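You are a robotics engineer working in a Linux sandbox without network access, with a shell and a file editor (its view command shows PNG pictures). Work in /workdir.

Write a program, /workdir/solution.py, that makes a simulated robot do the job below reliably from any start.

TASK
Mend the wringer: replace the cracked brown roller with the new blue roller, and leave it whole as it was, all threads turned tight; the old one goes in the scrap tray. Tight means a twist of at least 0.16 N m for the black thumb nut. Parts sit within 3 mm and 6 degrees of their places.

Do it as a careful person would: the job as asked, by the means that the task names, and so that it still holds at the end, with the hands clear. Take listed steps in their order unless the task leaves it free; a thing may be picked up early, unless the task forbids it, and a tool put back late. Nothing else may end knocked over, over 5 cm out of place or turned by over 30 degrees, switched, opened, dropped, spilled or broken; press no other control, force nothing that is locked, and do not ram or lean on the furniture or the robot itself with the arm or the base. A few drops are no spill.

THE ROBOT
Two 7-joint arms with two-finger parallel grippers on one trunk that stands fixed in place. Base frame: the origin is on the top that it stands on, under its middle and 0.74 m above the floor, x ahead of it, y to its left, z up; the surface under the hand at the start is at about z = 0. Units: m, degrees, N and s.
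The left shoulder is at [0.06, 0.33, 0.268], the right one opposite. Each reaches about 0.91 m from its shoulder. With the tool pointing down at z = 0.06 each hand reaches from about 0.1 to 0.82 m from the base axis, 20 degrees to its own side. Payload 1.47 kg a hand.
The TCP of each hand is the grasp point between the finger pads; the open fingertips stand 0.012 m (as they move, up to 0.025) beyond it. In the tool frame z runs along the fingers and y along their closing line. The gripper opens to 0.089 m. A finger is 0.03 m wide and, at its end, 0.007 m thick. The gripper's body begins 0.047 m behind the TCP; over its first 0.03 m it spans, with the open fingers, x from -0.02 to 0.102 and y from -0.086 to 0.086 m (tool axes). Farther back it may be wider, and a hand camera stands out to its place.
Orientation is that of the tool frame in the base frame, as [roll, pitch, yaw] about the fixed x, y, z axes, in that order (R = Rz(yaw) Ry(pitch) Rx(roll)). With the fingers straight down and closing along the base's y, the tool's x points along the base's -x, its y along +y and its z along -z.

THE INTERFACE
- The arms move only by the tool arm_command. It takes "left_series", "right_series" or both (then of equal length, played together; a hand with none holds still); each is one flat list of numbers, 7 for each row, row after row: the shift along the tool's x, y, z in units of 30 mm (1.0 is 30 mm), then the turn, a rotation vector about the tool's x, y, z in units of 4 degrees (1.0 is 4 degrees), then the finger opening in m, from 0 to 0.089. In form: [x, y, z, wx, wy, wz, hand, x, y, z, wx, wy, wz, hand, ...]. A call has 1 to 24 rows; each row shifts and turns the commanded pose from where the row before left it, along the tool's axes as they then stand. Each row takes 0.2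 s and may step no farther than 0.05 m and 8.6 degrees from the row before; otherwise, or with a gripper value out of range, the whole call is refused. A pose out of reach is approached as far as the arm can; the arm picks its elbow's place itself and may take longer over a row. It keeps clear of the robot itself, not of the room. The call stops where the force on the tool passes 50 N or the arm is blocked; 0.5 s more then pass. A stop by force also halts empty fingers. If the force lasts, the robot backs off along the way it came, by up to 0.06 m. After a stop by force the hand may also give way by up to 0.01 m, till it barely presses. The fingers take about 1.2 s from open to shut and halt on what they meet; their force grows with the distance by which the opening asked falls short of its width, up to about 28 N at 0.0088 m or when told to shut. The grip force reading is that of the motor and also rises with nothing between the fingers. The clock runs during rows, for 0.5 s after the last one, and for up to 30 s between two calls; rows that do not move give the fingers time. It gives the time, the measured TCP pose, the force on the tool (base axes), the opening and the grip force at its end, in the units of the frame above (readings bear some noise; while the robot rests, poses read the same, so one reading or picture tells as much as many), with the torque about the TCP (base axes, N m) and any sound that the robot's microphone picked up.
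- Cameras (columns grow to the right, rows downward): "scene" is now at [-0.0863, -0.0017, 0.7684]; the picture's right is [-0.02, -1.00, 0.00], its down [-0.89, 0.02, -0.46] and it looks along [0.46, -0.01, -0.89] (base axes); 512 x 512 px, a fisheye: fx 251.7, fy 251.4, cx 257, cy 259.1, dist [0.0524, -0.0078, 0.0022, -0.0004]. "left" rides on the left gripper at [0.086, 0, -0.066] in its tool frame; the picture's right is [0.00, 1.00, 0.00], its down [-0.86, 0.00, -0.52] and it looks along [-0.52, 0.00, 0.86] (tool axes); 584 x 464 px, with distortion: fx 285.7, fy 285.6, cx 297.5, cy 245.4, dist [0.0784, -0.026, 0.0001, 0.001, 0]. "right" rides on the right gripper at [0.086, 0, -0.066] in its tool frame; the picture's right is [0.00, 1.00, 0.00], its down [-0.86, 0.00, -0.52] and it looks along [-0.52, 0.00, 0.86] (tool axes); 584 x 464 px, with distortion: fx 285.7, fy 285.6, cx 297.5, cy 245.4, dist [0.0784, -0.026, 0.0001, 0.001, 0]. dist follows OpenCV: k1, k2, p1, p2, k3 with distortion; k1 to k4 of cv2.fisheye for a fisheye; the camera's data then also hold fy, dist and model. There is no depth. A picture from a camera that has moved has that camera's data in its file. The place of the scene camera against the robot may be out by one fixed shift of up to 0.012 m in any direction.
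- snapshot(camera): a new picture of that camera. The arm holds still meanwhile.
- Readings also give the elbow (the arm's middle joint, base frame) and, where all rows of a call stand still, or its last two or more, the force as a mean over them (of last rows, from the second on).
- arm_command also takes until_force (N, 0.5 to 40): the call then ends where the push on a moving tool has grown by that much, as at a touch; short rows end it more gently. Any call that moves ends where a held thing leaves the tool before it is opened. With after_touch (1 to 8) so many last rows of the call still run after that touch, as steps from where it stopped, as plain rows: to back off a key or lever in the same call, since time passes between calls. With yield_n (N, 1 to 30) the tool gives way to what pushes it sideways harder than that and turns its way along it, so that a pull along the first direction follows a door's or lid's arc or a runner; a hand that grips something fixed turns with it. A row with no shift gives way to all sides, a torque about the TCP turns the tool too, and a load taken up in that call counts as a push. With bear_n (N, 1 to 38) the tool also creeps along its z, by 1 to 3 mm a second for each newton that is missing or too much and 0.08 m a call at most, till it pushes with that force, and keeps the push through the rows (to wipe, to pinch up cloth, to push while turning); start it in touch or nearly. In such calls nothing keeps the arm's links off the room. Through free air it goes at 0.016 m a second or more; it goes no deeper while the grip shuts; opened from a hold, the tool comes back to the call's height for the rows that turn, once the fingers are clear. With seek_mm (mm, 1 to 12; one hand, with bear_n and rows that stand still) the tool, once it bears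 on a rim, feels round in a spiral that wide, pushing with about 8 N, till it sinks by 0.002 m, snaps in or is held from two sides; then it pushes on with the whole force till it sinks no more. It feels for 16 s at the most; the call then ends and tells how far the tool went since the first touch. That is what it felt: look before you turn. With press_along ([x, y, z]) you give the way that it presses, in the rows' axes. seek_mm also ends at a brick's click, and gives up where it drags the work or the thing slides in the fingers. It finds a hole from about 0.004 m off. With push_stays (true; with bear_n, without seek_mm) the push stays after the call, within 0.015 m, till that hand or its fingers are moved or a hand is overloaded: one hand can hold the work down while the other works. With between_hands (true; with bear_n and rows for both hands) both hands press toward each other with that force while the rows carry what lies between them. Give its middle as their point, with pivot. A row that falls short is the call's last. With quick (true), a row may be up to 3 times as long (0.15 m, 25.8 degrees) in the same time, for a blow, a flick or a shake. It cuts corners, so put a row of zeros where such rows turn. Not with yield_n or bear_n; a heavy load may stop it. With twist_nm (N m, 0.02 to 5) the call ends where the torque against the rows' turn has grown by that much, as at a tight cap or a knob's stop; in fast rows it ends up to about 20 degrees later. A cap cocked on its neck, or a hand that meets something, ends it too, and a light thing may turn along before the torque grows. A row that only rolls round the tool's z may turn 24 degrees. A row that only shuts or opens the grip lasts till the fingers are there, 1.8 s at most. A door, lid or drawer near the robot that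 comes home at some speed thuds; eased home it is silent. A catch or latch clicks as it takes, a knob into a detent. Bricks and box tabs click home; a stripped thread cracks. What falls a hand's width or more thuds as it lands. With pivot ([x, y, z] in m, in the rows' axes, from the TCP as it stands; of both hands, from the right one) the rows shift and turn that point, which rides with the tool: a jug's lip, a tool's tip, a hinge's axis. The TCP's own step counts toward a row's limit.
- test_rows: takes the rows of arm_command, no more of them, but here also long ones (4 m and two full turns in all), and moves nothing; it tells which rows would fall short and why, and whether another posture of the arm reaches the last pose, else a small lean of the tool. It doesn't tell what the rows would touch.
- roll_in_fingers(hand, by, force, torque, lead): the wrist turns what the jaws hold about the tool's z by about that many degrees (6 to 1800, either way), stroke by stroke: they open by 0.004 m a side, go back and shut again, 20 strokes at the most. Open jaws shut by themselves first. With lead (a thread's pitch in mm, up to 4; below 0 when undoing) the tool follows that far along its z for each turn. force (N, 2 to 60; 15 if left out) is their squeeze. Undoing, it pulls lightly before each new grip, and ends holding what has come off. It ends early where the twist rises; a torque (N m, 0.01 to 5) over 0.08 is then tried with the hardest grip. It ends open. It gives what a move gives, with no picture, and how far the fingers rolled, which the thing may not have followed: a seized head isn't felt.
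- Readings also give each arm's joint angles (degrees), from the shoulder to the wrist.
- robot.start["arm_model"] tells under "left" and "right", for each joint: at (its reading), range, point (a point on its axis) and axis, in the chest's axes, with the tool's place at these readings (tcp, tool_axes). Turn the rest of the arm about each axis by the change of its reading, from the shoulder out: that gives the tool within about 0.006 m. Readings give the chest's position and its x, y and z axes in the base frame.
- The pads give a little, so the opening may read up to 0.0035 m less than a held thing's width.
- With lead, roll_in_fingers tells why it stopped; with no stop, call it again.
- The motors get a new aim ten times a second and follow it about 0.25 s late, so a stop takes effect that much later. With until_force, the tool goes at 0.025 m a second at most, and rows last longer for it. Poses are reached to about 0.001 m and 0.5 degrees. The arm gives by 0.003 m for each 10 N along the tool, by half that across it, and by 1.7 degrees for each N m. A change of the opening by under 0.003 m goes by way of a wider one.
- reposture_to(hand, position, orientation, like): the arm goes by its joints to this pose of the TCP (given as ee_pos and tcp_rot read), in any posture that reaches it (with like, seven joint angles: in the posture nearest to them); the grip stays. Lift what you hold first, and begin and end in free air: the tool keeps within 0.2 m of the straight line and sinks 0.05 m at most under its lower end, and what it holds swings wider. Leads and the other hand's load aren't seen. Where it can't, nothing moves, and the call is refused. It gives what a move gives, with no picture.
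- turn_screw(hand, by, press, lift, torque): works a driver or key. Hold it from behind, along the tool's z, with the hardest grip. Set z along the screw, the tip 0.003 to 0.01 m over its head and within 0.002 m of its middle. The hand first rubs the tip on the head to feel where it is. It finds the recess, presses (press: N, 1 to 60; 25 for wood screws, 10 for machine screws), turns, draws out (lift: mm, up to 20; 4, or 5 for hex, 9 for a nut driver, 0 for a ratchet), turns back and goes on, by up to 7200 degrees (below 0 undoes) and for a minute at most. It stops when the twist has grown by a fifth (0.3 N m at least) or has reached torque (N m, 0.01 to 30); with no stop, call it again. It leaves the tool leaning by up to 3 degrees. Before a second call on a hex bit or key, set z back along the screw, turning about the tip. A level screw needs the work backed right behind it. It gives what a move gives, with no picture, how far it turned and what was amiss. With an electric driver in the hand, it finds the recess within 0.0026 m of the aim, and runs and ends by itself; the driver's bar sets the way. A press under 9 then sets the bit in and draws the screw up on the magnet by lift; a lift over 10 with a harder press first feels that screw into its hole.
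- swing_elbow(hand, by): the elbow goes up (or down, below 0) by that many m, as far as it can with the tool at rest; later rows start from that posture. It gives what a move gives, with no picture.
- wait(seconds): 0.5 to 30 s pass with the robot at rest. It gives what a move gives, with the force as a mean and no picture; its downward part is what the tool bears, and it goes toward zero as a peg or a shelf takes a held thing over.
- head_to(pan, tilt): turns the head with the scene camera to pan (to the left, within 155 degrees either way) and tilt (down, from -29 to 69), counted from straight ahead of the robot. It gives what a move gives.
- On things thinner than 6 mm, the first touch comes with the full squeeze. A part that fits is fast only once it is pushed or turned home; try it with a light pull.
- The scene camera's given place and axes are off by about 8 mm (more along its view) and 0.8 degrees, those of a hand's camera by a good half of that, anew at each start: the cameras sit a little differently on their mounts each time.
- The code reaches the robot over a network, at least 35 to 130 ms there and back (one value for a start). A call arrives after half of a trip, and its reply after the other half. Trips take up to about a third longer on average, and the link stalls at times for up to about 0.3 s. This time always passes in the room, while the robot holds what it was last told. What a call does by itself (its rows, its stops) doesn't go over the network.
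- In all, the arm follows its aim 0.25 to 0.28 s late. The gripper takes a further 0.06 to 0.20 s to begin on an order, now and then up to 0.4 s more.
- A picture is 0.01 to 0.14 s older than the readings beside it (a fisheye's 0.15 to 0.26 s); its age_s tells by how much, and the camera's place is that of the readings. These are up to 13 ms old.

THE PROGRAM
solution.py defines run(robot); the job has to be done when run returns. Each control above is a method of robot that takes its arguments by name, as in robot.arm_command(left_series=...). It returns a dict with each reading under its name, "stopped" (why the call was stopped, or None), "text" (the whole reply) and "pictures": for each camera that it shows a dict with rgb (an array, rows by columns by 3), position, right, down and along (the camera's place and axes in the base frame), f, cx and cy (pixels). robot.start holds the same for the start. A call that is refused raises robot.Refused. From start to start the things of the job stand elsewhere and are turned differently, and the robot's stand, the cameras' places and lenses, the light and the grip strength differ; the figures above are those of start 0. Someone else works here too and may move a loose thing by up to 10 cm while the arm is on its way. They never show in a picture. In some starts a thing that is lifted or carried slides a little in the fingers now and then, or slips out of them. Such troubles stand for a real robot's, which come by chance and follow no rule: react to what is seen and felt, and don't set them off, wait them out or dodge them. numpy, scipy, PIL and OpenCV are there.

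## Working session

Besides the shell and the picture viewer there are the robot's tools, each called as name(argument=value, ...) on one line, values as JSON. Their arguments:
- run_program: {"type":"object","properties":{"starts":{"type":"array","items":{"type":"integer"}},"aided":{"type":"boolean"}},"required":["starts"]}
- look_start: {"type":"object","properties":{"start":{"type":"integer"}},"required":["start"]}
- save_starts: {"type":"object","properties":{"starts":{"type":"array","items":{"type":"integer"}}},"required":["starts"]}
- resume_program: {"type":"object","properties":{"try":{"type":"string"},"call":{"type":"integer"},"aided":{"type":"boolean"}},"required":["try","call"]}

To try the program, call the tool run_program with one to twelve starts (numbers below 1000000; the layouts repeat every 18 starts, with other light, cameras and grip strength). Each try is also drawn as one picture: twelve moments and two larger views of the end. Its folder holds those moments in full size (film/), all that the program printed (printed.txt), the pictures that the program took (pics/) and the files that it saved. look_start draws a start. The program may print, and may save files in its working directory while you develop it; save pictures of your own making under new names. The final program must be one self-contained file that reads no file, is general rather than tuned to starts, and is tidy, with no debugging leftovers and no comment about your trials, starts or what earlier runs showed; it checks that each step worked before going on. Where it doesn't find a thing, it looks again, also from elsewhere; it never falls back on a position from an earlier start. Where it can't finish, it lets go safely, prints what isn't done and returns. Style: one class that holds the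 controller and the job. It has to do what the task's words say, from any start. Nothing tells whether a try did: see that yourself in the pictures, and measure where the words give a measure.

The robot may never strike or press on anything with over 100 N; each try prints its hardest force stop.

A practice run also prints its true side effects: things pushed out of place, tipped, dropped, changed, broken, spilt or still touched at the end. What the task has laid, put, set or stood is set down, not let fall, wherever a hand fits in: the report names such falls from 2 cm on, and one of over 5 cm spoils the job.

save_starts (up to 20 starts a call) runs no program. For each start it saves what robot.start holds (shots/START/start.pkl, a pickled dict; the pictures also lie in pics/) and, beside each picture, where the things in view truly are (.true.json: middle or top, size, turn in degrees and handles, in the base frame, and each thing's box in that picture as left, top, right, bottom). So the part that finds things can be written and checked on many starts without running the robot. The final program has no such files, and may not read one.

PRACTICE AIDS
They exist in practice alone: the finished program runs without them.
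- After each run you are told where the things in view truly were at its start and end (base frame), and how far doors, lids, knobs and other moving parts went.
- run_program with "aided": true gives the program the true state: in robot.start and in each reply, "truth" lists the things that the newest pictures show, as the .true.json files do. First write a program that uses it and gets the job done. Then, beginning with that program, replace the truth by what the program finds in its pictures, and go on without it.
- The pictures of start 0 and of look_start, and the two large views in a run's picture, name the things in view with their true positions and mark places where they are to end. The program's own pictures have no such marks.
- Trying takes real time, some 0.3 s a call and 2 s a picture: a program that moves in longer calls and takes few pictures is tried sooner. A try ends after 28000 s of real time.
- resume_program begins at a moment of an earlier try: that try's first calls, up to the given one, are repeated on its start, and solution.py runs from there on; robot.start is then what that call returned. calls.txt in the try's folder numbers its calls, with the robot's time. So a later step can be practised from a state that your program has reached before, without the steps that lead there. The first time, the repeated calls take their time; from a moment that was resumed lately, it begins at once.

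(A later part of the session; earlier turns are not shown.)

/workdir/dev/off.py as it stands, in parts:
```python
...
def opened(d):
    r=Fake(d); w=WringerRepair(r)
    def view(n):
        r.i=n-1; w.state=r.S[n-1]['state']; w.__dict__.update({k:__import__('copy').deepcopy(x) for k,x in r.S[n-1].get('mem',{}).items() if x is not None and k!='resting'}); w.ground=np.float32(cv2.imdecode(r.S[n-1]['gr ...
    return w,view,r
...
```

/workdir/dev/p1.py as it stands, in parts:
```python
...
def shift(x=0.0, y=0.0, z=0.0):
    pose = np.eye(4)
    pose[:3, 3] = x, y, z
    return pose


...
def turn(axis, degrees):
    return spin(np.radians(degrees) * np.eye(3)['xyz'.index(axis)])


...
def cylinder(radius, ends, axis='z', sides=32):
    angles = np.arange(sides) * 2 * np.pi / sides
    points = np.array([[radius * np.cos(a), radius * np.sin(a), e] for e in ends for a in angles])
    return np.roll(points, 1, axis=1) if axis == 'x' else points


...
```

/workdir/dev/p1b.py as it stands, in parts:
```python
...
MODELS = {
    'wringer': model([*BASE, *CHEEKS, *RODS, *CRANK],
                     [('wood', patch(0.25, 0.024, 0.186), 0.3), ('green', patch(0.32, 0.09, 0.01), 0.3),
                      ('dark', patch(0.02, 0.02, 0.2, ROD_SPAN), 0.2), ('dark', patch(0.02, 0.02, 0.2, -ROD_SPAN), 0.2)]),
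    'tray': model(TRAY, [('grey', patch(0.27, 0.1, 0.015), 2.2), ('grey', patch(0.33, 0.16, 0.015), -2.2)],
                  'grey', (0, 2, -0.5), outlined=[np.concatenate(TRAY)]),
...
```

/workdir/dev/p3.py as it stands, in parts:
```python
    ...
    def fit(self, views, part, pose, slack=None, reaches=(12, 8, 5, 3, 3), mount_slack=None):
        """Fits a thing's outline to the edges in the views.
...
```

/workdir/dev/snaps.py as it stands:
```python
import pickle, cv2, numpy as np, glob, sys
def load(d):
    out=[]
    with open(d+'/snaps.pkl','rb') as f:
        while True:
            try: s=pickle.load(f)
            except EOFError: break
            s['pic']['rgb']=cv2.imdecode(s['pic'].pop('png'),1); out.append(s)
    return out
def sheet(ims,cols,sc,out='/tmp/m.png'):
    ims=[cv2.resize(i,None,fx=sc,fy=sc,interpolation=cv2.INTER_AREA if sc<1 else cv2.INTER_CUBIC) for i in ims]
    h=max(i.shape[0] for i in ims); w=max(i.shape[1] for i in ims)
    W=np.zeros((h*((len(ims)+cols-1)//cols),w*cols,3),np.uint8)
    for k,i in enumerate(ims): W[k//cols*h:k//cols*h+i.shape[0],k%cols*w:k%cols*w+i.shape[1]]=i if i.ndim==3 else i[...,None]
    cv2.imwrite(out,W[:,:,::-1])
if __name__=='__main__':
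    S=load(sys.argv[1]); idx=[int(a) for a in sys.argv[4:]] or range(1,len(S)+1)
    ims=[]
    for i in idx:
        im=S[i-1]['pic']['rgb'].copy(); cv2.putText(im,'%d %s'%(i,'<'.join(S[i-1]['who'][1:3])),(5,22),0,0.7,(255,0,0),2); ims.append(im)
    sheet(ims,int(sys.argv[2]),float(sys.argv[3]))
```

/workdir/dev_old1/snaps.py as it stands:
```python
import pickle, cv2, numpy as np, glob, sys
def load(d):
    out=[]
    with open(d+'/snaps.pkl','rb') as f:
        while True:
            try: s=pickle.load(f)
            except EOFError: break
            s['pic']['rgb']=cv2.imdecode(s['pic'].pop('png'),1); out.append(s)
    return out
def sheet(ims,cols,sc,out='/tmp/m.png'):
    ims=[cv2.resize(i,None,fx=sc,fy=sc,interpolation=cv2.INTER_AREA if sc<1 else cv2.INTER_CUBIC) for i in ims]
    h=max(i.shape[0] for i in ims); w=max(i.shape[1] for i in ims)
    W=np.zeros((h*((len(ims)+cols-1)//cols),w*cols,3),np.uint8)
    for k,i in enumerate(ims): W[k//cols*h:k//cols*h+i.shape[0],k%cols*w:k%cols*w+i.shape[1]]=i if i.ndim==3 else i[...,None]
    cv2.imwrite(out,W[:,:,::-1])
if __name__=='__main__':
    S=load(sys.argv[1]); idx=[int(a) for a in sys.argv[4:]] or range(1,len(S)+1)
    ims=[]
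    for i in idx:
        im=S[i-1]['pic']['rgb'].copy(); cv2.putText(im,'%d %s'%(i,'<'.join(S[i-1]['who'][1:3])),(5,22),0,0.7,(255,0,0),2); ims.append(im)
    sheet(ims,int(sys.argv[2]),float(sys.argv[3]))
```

View /tmp/m.png

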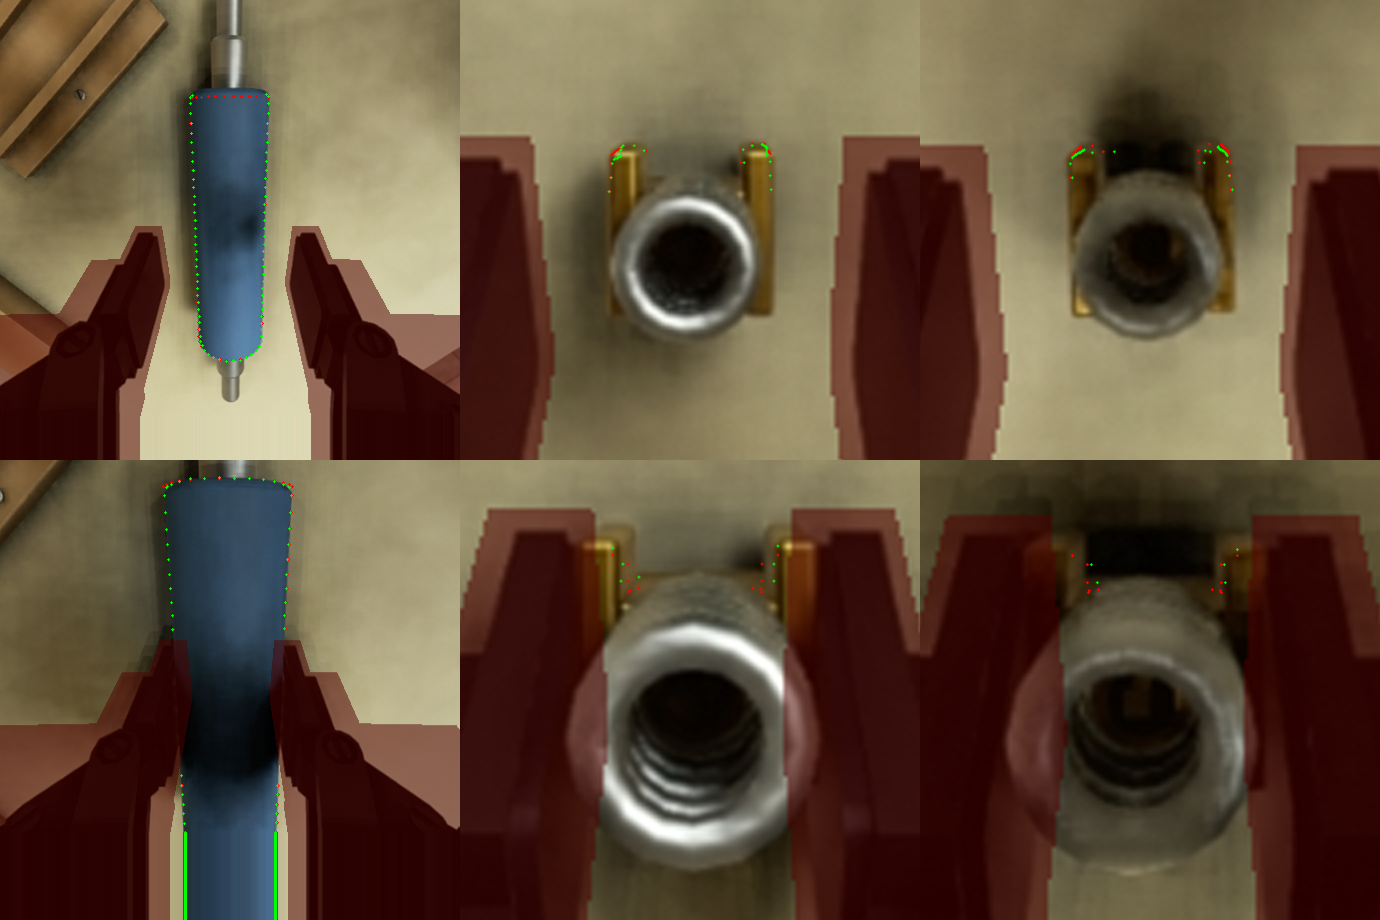

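```bash
cd /workdir && cat > dev/t15.py <<'EOF'
exec(open('/workdir/dev/off.py').read())
data=[]
for d in ('011_start29','011_start20','011_start22','011_start25','011_start18'):
    w,view,r=opened('runs/'+d)
    for i,s in enumerate(r.S):
        if s['camera']=='left' and s['who'][1]=='close_in' and i+1<len(r.S) and r.S[i+1]['who'][1]=='in_fingers':
            v=view(i+1); t=[t for t in v['truth'] if 'blue' in t['name']]
            if t and np.linalg.norm((t[0]['centre']-v['tool'][:3,3])[:2])<0.06 and t[0]['centre'][2]<0.03:
                pose=shift(*t[0]['centre'][:2])@turn('z',t[0]['yaw'])
                data.append((w,[v,view(i),view(i+2)],pose))
for L,f in ((0.0717,0.0),(0.073,0),(0.073,0.002),(0.074,0.002),(0.075,0.002),(0.075,0.004)):
    solid=np.concatenate([cylinder(0.02,(-L+f,L-f),'x'),cylinder(0.02-f-1e-5,(-L,L),'x')])+[0,0,0.02]
    part=SimpleNamespace(**{**vars(MODELS['new roller']),'outlined':[solid]}); res=[]
    for w,V,pose in data:
        res.append([])
        for v in V:
            p,s=w.fit([v],part,pose); al=pose[:3,0]*np.sign(pose[:3,0]@v['tool'][:3,0]); res[-1].append((1000*al@(pose-p)[:3,3],s))
    res=np.array(res); print(L,f,'err mean',res[...,0].mean(0).round(1),'sd',res[...,0].std(0).round(1),'support',res[...,1].mean(0).round(3))
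EOF
python3 dev/t15.py
```

```text
0.0717 0.0 err mean [-0.8 -0.9 -1.6] sd [0.5 0.8 1.3] support [0.855 0.917 0.805]
0.073 0 err mean [-0.5 -0.7 -0.7] sd [0.7 0.7 0.6] support [0.889 0.946 0.792]
0.073 0.002 err mean [-0.8 -0.6 -1.1] sd [0.6 0.7 1.4] support [0.862 0.939 0.856]
0.074 0.002 err mean [-0.  -0.3 -0.4] sd [0.7 0.8 0.8] support [0.919 0.955 0.849]
0.075 0.002 err mean [0.6 0.2 0.2] sd [0.7 1.1 0.5] support [0.864 0.882 0.847]
0.075 0.004 err mean [ 0.5  0.1 -0.1] sd [0.7 0.7 1. ] support [0.866 0.955 0.786]
```

```bash
cd /workdir && ls && ls dev && wc -l dev/p*.py && cat dev/mk.sh && cat dev/p1.py
```

```text
__pycache__
dev
dev_old1
lst.py
pics
runs
shots
solution.py
start0
base.py
base2.py
c1.py
cam.py
devrun.py
e1.py
e2.py
e3.py
e4.py
e5.py
e6.py
e7.py
hook.py
kin.py
mk.sh
mont.py
o1.py
off.py
p1.py
p1b.py
p2.py
p3.py
p4.py
p5.py
s1.py
snaps.py
t1.py
t10.py
t11.py
t12.py
t13.py
t14.py
t15.py
t2.py
t3.py
t4.py
t5.py
t6.py
t7.py
t8.py
t9.py
w1.py
   98 dev/p1.py
  214 dev/p1b.py
  156 dev/p2.py
  159 dev/p3.py
  234 dev/p4.py
  425 dev/p5.py
 1286 total
cd /workdir; cat dev/p1.py dev/p1b.py dev/p2.py dev/p3.py dev/p4.py dev/p5.py dev/hook.py ${1:-dev/devrun.py} > solution.py; python3 -m py_compile solution.py
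"""Replaces the cracked roller of a table wringer with the new one."""
import functools
import itertools
import operator
from types import SimpleNamespace

import cv2
import numpy as np
from scipy.ndimage import maximum_filter1d
from scipy.spatial.transform import Rotation

HANDS = ('left', 'right')
OPEN = 0.089
inv, first = np.linalg.inv, operator.itemgetter(0)


def shift(x=0.0, y=0.0, z=0.0):
    pose = np.eye(4)
    pose[:3, 3] = x, y, z
    return pose


def spin(vector):
    pose = np.eye(4)
    pose[:3, :3] = cv2.Rodrigues(np.asarray(vector, float))[0]
    return pose


def turn(axis, degrees):
    return spin(np.radians(degrees) * np.eye(3)['xyz'.index(axis)])


def turn_vector(pose):
    return Rotation.from_matrix(pose[:3, :3]).as_rotvec()


def placed(pose, points):
    return np.asarray(points, float) @ pose[:3, :3].T + pose[:3, 3]


def at_height(pose, z):
    return shift(z=z - pose[2, 3]) @ pose


def gap(a, b):
    """Distance (m) and angle (degrees) between two poses."""
    return np.linalg.norm(a[:3, 3] - b[:3, 3]), np.degrees(np.linalg.norm(turn_vector(inv(a) @ b)))


def bearing_of(vector):
    return np.degrees(np.arctan2(vector[1], vector[0]))


def wrap(degrees):
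    return (degrees + 180) % 360 - 180


def downward(heading=0.0, lean=0.0, roll=0.0):
    """Tool pointing down, its camera toward `heading`; `lean` tips the fingers that way."""
    return turn('z', heading) @ turn('x', 180 + roll) @ turn('y', lean)


def box(xs, ys, zs):
    return np.array(list(itertools.product(xs, ys, zs)), float)


def cylinder(radius, ends, axis='z', sides=32):
    angles = np.arange(sides) * 2 * np.pi / sides
    points = np.array([[radius * np.cos(a), radius * np.sin(a), e] for e in ends for a in angles])
    return np.roll(points, 1, axis=1) if axis == 'x' else points


def lattice(solids, spacing=0.014):
    """Points that fill the solids' bounding boxes."""
    return np.concatenate([
        box(*(np.linspace(low, high, int((high - low) / spacing) + 2) for low, high in zip(s.min(0), s.max(0))))
        for s in solids])


def tip_reach(opening):
    """How far the fingertips stand beyond the TCP."""
    return np.sqrt(0.055 ** 2 - (opening / 2 - 0.009) ** 2) - 0.0299


def finger_solids(opening):
    tip, inner = tip_reach(opening), opening / 2
    sections = [(0.015, 0.008, tip - 0.02, tip), (0.016, 0.017, tip - 0.044, tip - 0.02),
                (0.02, 0.04, -0.06, tip - 0.044)]
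    return [box((-half, half), (side * inner, side * (inner + thick)), (back, front))
            for side in (1, -1) for half, thick, back, front in sections]


@functools.lru_cache
def gripper_points(opening):
    body = [box((-0.04, 0.04), (-0.075, 0.075), (-0.09, -0.047)), box((-0.05, 0.05), (-0.052, 0.052), (-0.3, -0.09)),
            box((0.03, 0.104), (-0.024, 0.024), (-0.1, -0.045))]
    return np.concatenate([lattice(finger_solids(opening), 0.008), lattice(body, 0.02)])
```

```bash
cd /workdir && cat dev/p1b.py dev/p2.py
```

```text
# Sizes of the parts (m). A thing's frame stands under its middle, x along the wringer's axis.
ROD_SPAN, CHEEK_SPAN = 0.15, 0.105
PITCH, THREAD, NUT_GRIP = 0.00125, 0.009, 0.028
RUBBER = cylinder(0.02, (-0.0717, 0.0717), 'x') + [0, 0, 0.02]
RODS = [cylinder(0.004, (0.0, 0.2015)) + [x, 0, 0] for x in (-ROD_SPAN, ROD_SPAN)]
CHEEKS = [box((x - 0.007, x + 0.007), (-half, half), (0.0, top))
          for x in (-CHEEK_SPAN, CHEEK_SPAN) for half, top in ((0.042, 0.09), (0.024, 0.128))]
BASE = [box((-0.168, 0.168), (-0.05, 0.05), (0.0, 0.01)), box((-0.1, 0.1), (-0.02, 0.02), (0.0, 0.08)),
        box((0.07, 0.1), (-0.05, 0.05), (0.0, 0.08))]
CRANK = [box((0.115, 0.165), (-0.05, 0.05), (0.0, 0.085)), box((0.165, 0.24), (-0.05, 0.05), (0.0, 0.14))]
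BLOCK = [*(box((0.008 * side, 0.0117 * side), (-0.0115, 0.0115), (0.004, 0.028)) for side in (1, -1)),
         box((-0.008, 0.008), (-0.007, 0.007), (0.0, 0.028)), cylinder(0.004, (0.028, 0.0415), sides=12)]
TRAY = [box((-0.14, 0.14), (-0.055, 0.055), (0.0, 0.004)),
        *(box((-0.14, 0.14), (0.053 * side, 0.055 * side), (0.0, 0.03)) for side in (1, -1)),
        *(box((0.138 * side, 0.14 * side), (-0.055, 0.055), (0.0, 0.03)) for side in (1, -1))]
SPRING = cylinder(0.009, (0.0, 0.03), sides=24)
SPRING_SEAT = shift(z=0.028)

# Where the parts sit in the wringer, whose x points to the crank, and how far above that they enter it.
SEATS = {'near nut': shift(-ROD_SPAN, 0, 0.1865), 'far nut': shift(ROD_SPAN, 0, 0.1865), 'bar': shift(z=0.166),
         'near spring': shift(-CHEEK_SPAN, 0, 0.136), 'far spring': shift(CHEEK_SPAN, 0, 0.136),
         'near bearing': shift(-CHEEK_SPAN, 0, 0.108), 'far bearing': shift(CHEEK_SPAN, 0, 0.108),
         'old roller': shift(z=0.082), 'new roller': shift(z=0.082)}
ENTRY = {'nut': 0.006, 'bar': 0.0355, 'spring': 0.014, 'bearing': 0.019, 'roller': 0.034}
SEARCH = [(0.0, 0.0)] + [(r * np.cos(a), r * np.sin(a))
                         for r in (0.0008, 0.0016) for a in np.radians([0, 180, 90, 270, 45, 225, 135, 315])]

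MAP_CORNER, MAP_CELL, MAP_SHAPE = np.array([-0.35, -0.95]), 0.005, (400, 260)
TABLE_MIDDLE = np.array([0.2, 0.0])
LOW, HOVER, STROKE = 0.025, 0.055, 300.0
TURN_LEANS = (-15.0, 60.0)


def patch(length, width, z, x=0.0):
    return box((x - length / 2, x + length / 2), (-width / 2, width / 2), (z,))


def model(solids, pattern, colour=None, mix=None, **details):
    """What the program knows about a kind of thing in one way of resting.

    solids: its convex pieces; pattern: (colour, flat region, weight) as seen from above; mix: the blend of
    redness, blueness and brightness in which its outline stands out; outlined and hiding: the pieces that make
    this outline and those that may cover it; period: the turn after which it looks the same (0 if round).
    For gripping: the height z and width of the grip, the opening beforehand, how far the fingertips may reach
    beyond the grip and that lie off the middle, and the hand's headings, leans and rolls."""
    usual = dict(outlined=solids, hiding=[], period=180, offsets=(0,), headings=(0, 180), leans=(0,), rolls=(0,),
                 turns_to=None, loose=False)
    return SimpleNamespace(solids=solids, pattern=pattern, colour=colour, mix=mix, **{**usual, **details})


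def toppled(kind, z, turning, **details):
    """The model of a small part that rests another way up, with its grip at height z."""
    upright = vars(MODELS[kind])
    rest = shift(z=z) @ turning @ shift(z=-upright['z'])
    moved = {key: [placed(rest, solid) for solid in upright[key]] for key in ('solids', 'outlined', 'hiding')}
    return SimpleNamespace(**{**upright, **moved, 'z': z, 'rest': rest, 'period': 360, 'turns_to': kind, **details})


def loosely(part):
    """The model of a small part that is just to be fetched out of a corner, however it comes to lie in the fingers."""
    grips = dict(opening=0.052, headings=range(0, 360, 15), leans=(0, -25), depths=(part.z - 0.0075, part.z - 0.012))
    return SimpleNamespace(**{**vars(part), **grips, 'turns_to': None, 'loose': True})


def spot(colour, size, z, weight):
    return [(colour, patch(size, size, z), weight), (colour, patch(0.065, 0.065, z), -weight)]


ROLLER = dict(solids=[RUBBER, cylinder(0.009, (-0.118, 0.118), 'x') + [0, 0, 0.02]], outlined=[RUBBER], z=0.02,
              width=0.04, opening=0.056, depths=(0.017, 0.008, 0.003), offsets=(0, 0.015, -0.015, 0.03, -0.03),
              leans=(0, 15, 30), rolls=(0, 8, -8, 16, -16, 26, -26))
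ROUND = dict(period=0, headings=range(0, 360, 15))
MODELS = {
    'wringer': model([*BASE, *CHEEKS, *RODS, *CRANK],
                     [('wood', patch(0.25, 0.024, 0.186), 0.3), ('green', patch(0.32, 0.09, 0.01), 0.3),
                      ('dark', patch(0.02, 0.02, 0.2, ROD_SPAN), 0.2), ('dark', patch(0.02, 0.02, 0.2, -ROD_SPAN), 0.2)]),
    'tray': model(TRAY, [('grey', patch(0.27, 0.1, 0.015), 2.2), ('grey', patch(0.33, 0.16, 0.015), -2.2)],
                  'grey', (0, 2, -0.5), outlined=[np.concatenate(TRAY)]),
    'new roller': model(pattern=[('blue', patch(0.15, 0.04, 0.02), 1.0)], colour='blue', mix=(-1, 1, 0), **ROLLER),
    'old roller': model(pattern=[('wood', patch(0.15, 0.04, 0.02), 1.6), ('wood', patch(0.21, 0.075, 0.02), -1.6)],
                        colour='wood', mix=(2, -1, 0), **ROLLER),
    'bar': model([box((-0.168, 0.168), (-0.017, 0.017), (0.0, 0.02))],
                 [('wood', patch(0.336, 0.034, 0.015), 1.7), ('wood', patch(0.36, 0.08, 0.015), -1.7)], 'wood', (3, -1, 0.6),
                 z=0.01, width=0.034, opening=0.052, depths=(0.0078, 0.004, 0.0), offsets=(0, 0.025, -0.025), leans=(0, 15, 30)),
    'nut': model([cylinder(0.0152, (0.006, 0.017)), cylinder(0.0095, (0.0, 0.006))], spot('dark', 0.024, 0.012, 1.3),
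                 'dark', (0, 2, -0.5), z=0.0115, width=0.0304, opening=0.046, depths=(0.0093,), **ROUND),
    'bearing': model([*BLOCK, placed(SPRING_SEAT, SPRING)], spot('brass', 0.026, 0.016, 2.5), 'metal', (1, -1.5, 0),
                     outlined=BLOCK, hiding=[placed(SPRING_SEAT, SPRING)],
                     z=0.015, width=0.024, opening=0.036, depths=(0.003,), headings=(90, -90), leans=(32,)),
    'spring': model([SPRING], spot('grey', 0.018, 0.012, 1.6), 'grey', (0, 2, 0),
                    z=0.015, width=0.018, opening=0.034, depths=(0.003,), **ROUND),
}
MODELS['lying nut'] = toppled('nut', 0.0152, turn('y', 90))
MODELS['upturned nut'] = toppled('nut', 0.0055, turn('y', 180), turns_to='lying nut', period=0)
MODELS['lying bearing'] = toppled('bearing', 0.012, turn('y', 90))
MODELS['edgewise bearing'] = toppled('bearing', 0.012, turn('y', 90) @ turn('z', 90))
MODELS['lying spring'] = toppled('spring', 0.009, turn('y', 90), period=180)


def kind_of(name):
    return name.split()[-1]


def is_small(name):
    return kind_of(name) in ('nut', 'bearing', 'spring')


def in_wringer(pose):
    return pose[2, 3] > 0.06


def as_held(part, grasp):
    """Tool poses in a part's frame, as (cost, pose), for setting it down with the present grasp."""
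    return [(0.0, turn('z', yaw) @ inv(grasp)) for yaw in range(0, 360, 360 if part.period else 30)]


def effort(path):
    """Cost of carrying a part along a way: short and low is best."""
    places = np.array(path)[:, :3, 3]
    return 10 * np.linalg.norm(np.diff(places, axis=0), axis=1) @ (places[1:, 2] + places[:-1, 2]) + 12 * places[:, 2].max()


def holds(part):
    """Ways to hold a part, each as two lists of (cost, tool pose in its frame): for taking it and for setting
    it down. A round part may be set down turned about its axis, and a toppled one is turned up on the way."""
    def tools(cost, z, headings, lean, rolls, offset, inward):
        back = shift(inward[0], 0, inward[1] - tip_reach(part.width))
        return [(cost + abs(roll) / 60, turn('z', heading) @ shift(offset, 0, z) @ downward(0, lean, roll) @ back)
                for heading in headings for roll in rolls]

    if part.turns_to:
        leans, heights = np.radians(TURN_LEANS), np.array([part.z, MODELS[part.turns_to].z])
        inward = np.linalg.solve(np.transpose([-np.sin(leans), np.cos(leans)]), heights - 0.0025 - 0.015 * abs(np.sin(leans)))
        headings = range(0, 360, part.period or 15), range(0, 360, 30)
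        return [[tools(0, z, heading, lean, (0,), 0, inward) for z, heading, lean in zip(heights, headings, TURN_LEANS)]]
    ways = []
    for lean, depth, offset in itertools.product(part.leans, part.depths, part.offsets):
        cost = abs(lean - part.leans[0]) / 60 + (part.depths[0] - depth) / 0.016 + (offset / 0.025) ** 2
        poses = tools(cost, part.z, part.headings, lean, part.rolls, offset, (0, depth))
        ways += [(poses, poses)] if len(poses) > 2 else [([pose], [pose]) for pose in poses]
    return ways


def tones(rgb):
    """Redness, blueness and brightness of each pixel against the table top's."""
    logs = np.log(cv2.GaussianBlur(rgb.astype(np.float32), (0, 0), 0.9) + 10)
    image = np.dstack([logs[..., 0] - logs[..., 1], logs[..., 2] - logs[..., 1], logs[..., 1]])
    pixels, table = image[::3, ::3].reshape(-1, 3), np.array([0.06, -0.24, 5.1], np.float32)
    for reach in (0.09, 0.06, 0.04):
        near = (np.abs(pixels[:, :2] - table[:2]) < [reach, 1.5 * reach]).all(1) & (pixels[:, 2] > 4.5)
        if near.mean() > 0.03:
            table = np.median(pixels[near], axis=0)
    return image - table


def closed(mask):
    return cv2.morphologyEx(np.uint8(mask), cv2.MORPH_CLOSE, np.ones((5, 5), np.uint8)) > 0


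def colour_mask(image, colour):
    red, blue, light = image[..., 0], image[..., 1], image[..., 2]
    redder, bluer = red + 0.13 * light, blue - 0.2 * light
    neutral = (bluer > 0.08) & (blue > 0.02) & (blue < 0.33) & (red > -0.18) & (red < 0.08)
    brass = (red - blue > 0.4) & (blue < -0.15)
    return {
        'table': lambda: (np.abs(redder) < 0.04) & (np.abs(bluer) < 0.06) & (light > -1.0),
        'wood': lambda: (redder > 0.06) & (bluer < -0.02) & (light > -1.0),
        'brass': lambda: brass,
        'steel': lambda: closed(neutral),
        'metal': lambda: closed(brass | neutral),
        'green': lambda: (red < -0.2) & (blue < 0.2),
        'blue': lambda: (red < -0.25) & (blue > 0.33),
        'grey': lambda: neutral,
        'dark': lambda: neutral & (light < -0.35),
        'white': lambda: neutral & (light > -0.35),
    }[colour]()


def project(view, camera, points):
    """Pixels of points as `camera` sees them; NaN outside the lens's field."""
    x, y, z = np.moveaxis(placed(inv(camera), points), -1, 0)
    k, radius = view['dist'], np.hypot(x, y) + 1e-12
    off_axis = np.arctan2(radius, z)
    if view['model'] == 'fisheye':
        scale = off_axis * np.polyval([*k[3::-1], 1], off_axis ** 2) / radius
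        u, v = x * scale, y * scale
    else:
        x, y = (np.tan(np.minimum(off_axis, 1.0)) * value / radius for value in (x, y))
        square = x * x + y * y
        scale = np.polyval([k[4], k[1], k[0], 1], square)
        u = x * scale + 2 * k[2] * x * y + k[3] * (square + 2 * x * x)
        v = y * scale + 2 * k[3] * x * y + k[2] * (square + 2 * y * y)
    pixels = np.stack([view['cx'] + view['f'] * u, view['cy'] + view['fy'] * v], -1)
    return np.where((off_axis < 1.1)[..., None], pixels, np.nan)


def look_up(image, pixels):
    """Image values at an array (rows x columns x 2) of pixels; 0 outside."""
    pixels = np.nan_to_num(pixels, nan=-9.0).astype(np.float32)
    return cv2.remap(image.astype(np.float32), pixels, None, cv2.INTER_LINEAR)


def fill_hull(image, points, value):
    points = points[np.isfinite(points[:, 0])]
    if len(points) > 2:
        cv2.fillConvexPoly(image, cv2.convexHull(np.round(points * 16).astype(np.int32)), float(value), shift=4)
    return image


def grid(origin, cell, shape, z):
    """Points of a level grid whose columns run along x and rows along y."""
    rows, columns = np.indices(shape)
    return np.dstack([origin[0] + cell * columns, origin[1] + cell * rows, np.full(shape, z)])


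class WringerRepair:
    def __init__(self, robot):
        self.robot = robot
        self.state = robot.start
        self.opening = dict.fromkeys(HANDS, OPEN)
        self.mount = {camera: np.eye(4) for camera in HANDS + ('scene',)}
        self.calibrated = set()
        self.arms = {hand: self.read_arm(hand) for hand in HANDS}
        self.hands = HANDS
        self.ground = np.full(MAP_SHAPE, LOW, np.float32)
        self.poses = {}
        self.models = {}
        self.seated = set()
        self.lost = set()
        self.misses = []
        self.held = None

    def part(self, name):
        """The model of a thing as it rests now."""
        return self.models.get(name) or MODELS.get(name) or MODELS[kind_of(name)]

    # ---- kinematics

    def read_arm(self, hand):
        model, chest = self.robot.start['arm_model'][hand], self.robot.start['chest position']
        axes = np.array(model['axis']) / np.linalg.norm(model['axis'], axis=1)[:, None]
        tool = shift(*np.add(model['tcp'], chest))
        tool[:3, :3] = Rotation.from_matrix(np.transpose(model['tool_axes'])).as_matrix()
        return dict(axes=axes, points=np.add(model['point'], chest), at=np.array(model['at']),
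                    range=np.array(model['range']), tool=tool, sense=np.sign(axes[0, 2]))

    def forward(self, hand, joints):
        arm, frame, points, axes = self.arms[hand], np.eye(4), [], []
        for axis, point, angle in zip(arm['axes'], arm['points'], np.radians(joints - arm['at'])):
            points.append(placed(frame, point))
            axes.append(frame[:3, :3] @ axis)
            joint = spin(axis * angle)
            joint[:3, 3] = point - joint[:3, :3] @ point
            frame = frame @ joint
        return frame @ arm['tool'], np.array(points), np.array(axes)

    def solve(self, hand, pose):
        """Joint angles of the elbow-up posture for a tool pose, or None."""
        arm, wrist = self.arms[hand], pose[:3, 3] - 0.25 * pose[:3, 2]
        if np.linalg.norm(wrist - arm['points'][1]) > 0.74:
            return None
        azimuth = self.azimuth(hand, wrist)
        roll = wrap(azimuth - bearing_of(pose[:3, 1]) - 90)
        joints = np.array([arm['sense'] * azimuth, -10, 0, 120, 0, 70, arm['sense'] * roll])
        lowest, highest = (arm['range'] + [3, -3]).T
        for step in range(30):
            tool, points, axes = self.forward(hand, joints)
            error = np.r_[pose[:3, 3] - tool[:3, 3], 0.3 * turn_vector(pose @ inv(tool))]
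            if np.linalg.norm(error) < 3e-4:
                return joints
            jacobian = np.vstack([np.cross(axes, tool[:3, 3] - points).T, 0.3 * axes.T])
            if step < 15:
                jacobian[:, 2] = 0
            else:
                jacobian[:, (joints <= lowest) | (joints >= highest)] = 0
            change = jacobian.T @ np.linalg.solve(jacobian @ jacobian.T + 1e-4 * np.eye(6), error)
            joints = joints + np.degrees(change) * min(1, 0.4 / np.abs(change).max())
            joints[6] = wrap(joints[6])
            joints = np.clip(joints, lowest, highest)
        return None

    def shoulder(self, hand):
        return self.arms[hand]['points'][0, :2]

    def azimuth(self, hand, point):
        return bearing_of(point[:2] - self.shoulder(hand))

    def heading(self, hand, pose):
        """Where the hand's camera points, counted from the arm's azimuth."""
        return wrap(bearing_of(pose[:3, 1]) + 90 - self.azimuth(hand, pose[:3, 3]))

    def around_shoulder(self, hand, azimuth, radius, z, lean):
        return shift(*self.shoulder(hand), z) @ turn('z', azimuth) @ shift(radius) @ downward(0, lean)

    def lookout(self, hand, outward=40, radius=0.28):
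        """A high pose, at an azimuth counted from straight ahead toward the hand's own side."""
        return self.around_shoulder(hand, outward * np.sign(self.shoulder(hand)[1]), radius, 0.42, 20)

    # ---- motion

    def tool(self, hand):
        pose = shift(*self.state[hand + '_ee_pos'])
        pose[:3, :3] = Rotation.from_euler('xyz', self.state[hand + '_tcp_rot'], degrees=True).as_matrix()
        return pose

    def width(self, hand):
        return self.state[hand + '_grip_width']

    def joints(self, hand):
        return np.array(self.state[hand + '_joint angles'])

    def rows(self, hand, poses, step, angle):
        rows, start = [], self.tool(hand)
        for pose in poses:
            distance, degrees = gap(start, pose)
            count = max(1, int(np.ceil(max(distance / step, degrees / angle))))
            change = inv(start) @ pose
            rotation = turn_vector(change) / count
            for i in range(count):
                along = placed(spin(-rotation * i), change[:3, 3] / count)
                rows.append([*along / 0.03, *np.degrees(rotation) / 4, self.opening[hand]])
            start = pose
        return rows

    def send(self, hand, rows, **options):
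        """Plays rows; returns why they were stopped, or None."""
        for i in range(0, len(rows), 24):
            series = {hand + '_series': np.ravel(rows[i:i + 24]).tolist()}
            self.state = self.robot.arm_command(**series, **options)
            if self.state['stopped']:
                return self.state['stopped']
        return None

    def move(self, hand, *poses, step=0.03, angle=7.0, **options):
        return self.send(hand, self.rows(hand, poses, step, angle), **options)

    def steadied(self, hand, pose):
        """The pose with the hand's present tilt where that is near enough, as small tilts jog the arm."""
        here = self.tool(hand)
        change = turn_vector(inv(here) @ pose)
        if np.degrees(np.linalg.norm(change[:2])) < 0.7:
            change[:2] = 0
        return shift(*(pose - here)[:3, 3]) @ here @ spin(change)

    def settle(self, hand, pose, tolerance=0.0006):
        for _ in range(4):
            aim = self.steadied(hand, pose)
            distance, degrees = gap(self.tool(hand), aim)
            if distance < tolerance and degrees < 0.3:
                break
            self.move(hand, aim)
        return gap(self.tool(hand), pose)[0] < 0.003

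    def grip(self, hand, opening):
        self.opening[hand] = opening
        self.send(hand, [[0, 0, 0, 0, 0, 0, opening]])

    def swing(self, hand, pose):
        """Takes an empty hand to a high pose by its joints, in the elbow-up posture."""
        joints = self.solve(hand, pose)
        if joints is None:
            return False
        angles = Rotation.from_matrix(pose[:3, :3]).as_euler('xyz', degrees=True)
        try:
            self.state = self.robot.reposture_to(hand=hand, position=pose[:3, 3].tolist(),
                                                 orientation=angles.tolist(), like=joints.tolist())
        except self.robot.Refused:
            return False
        return gap(self.tool(hand), pose)[0] < 0.01
```

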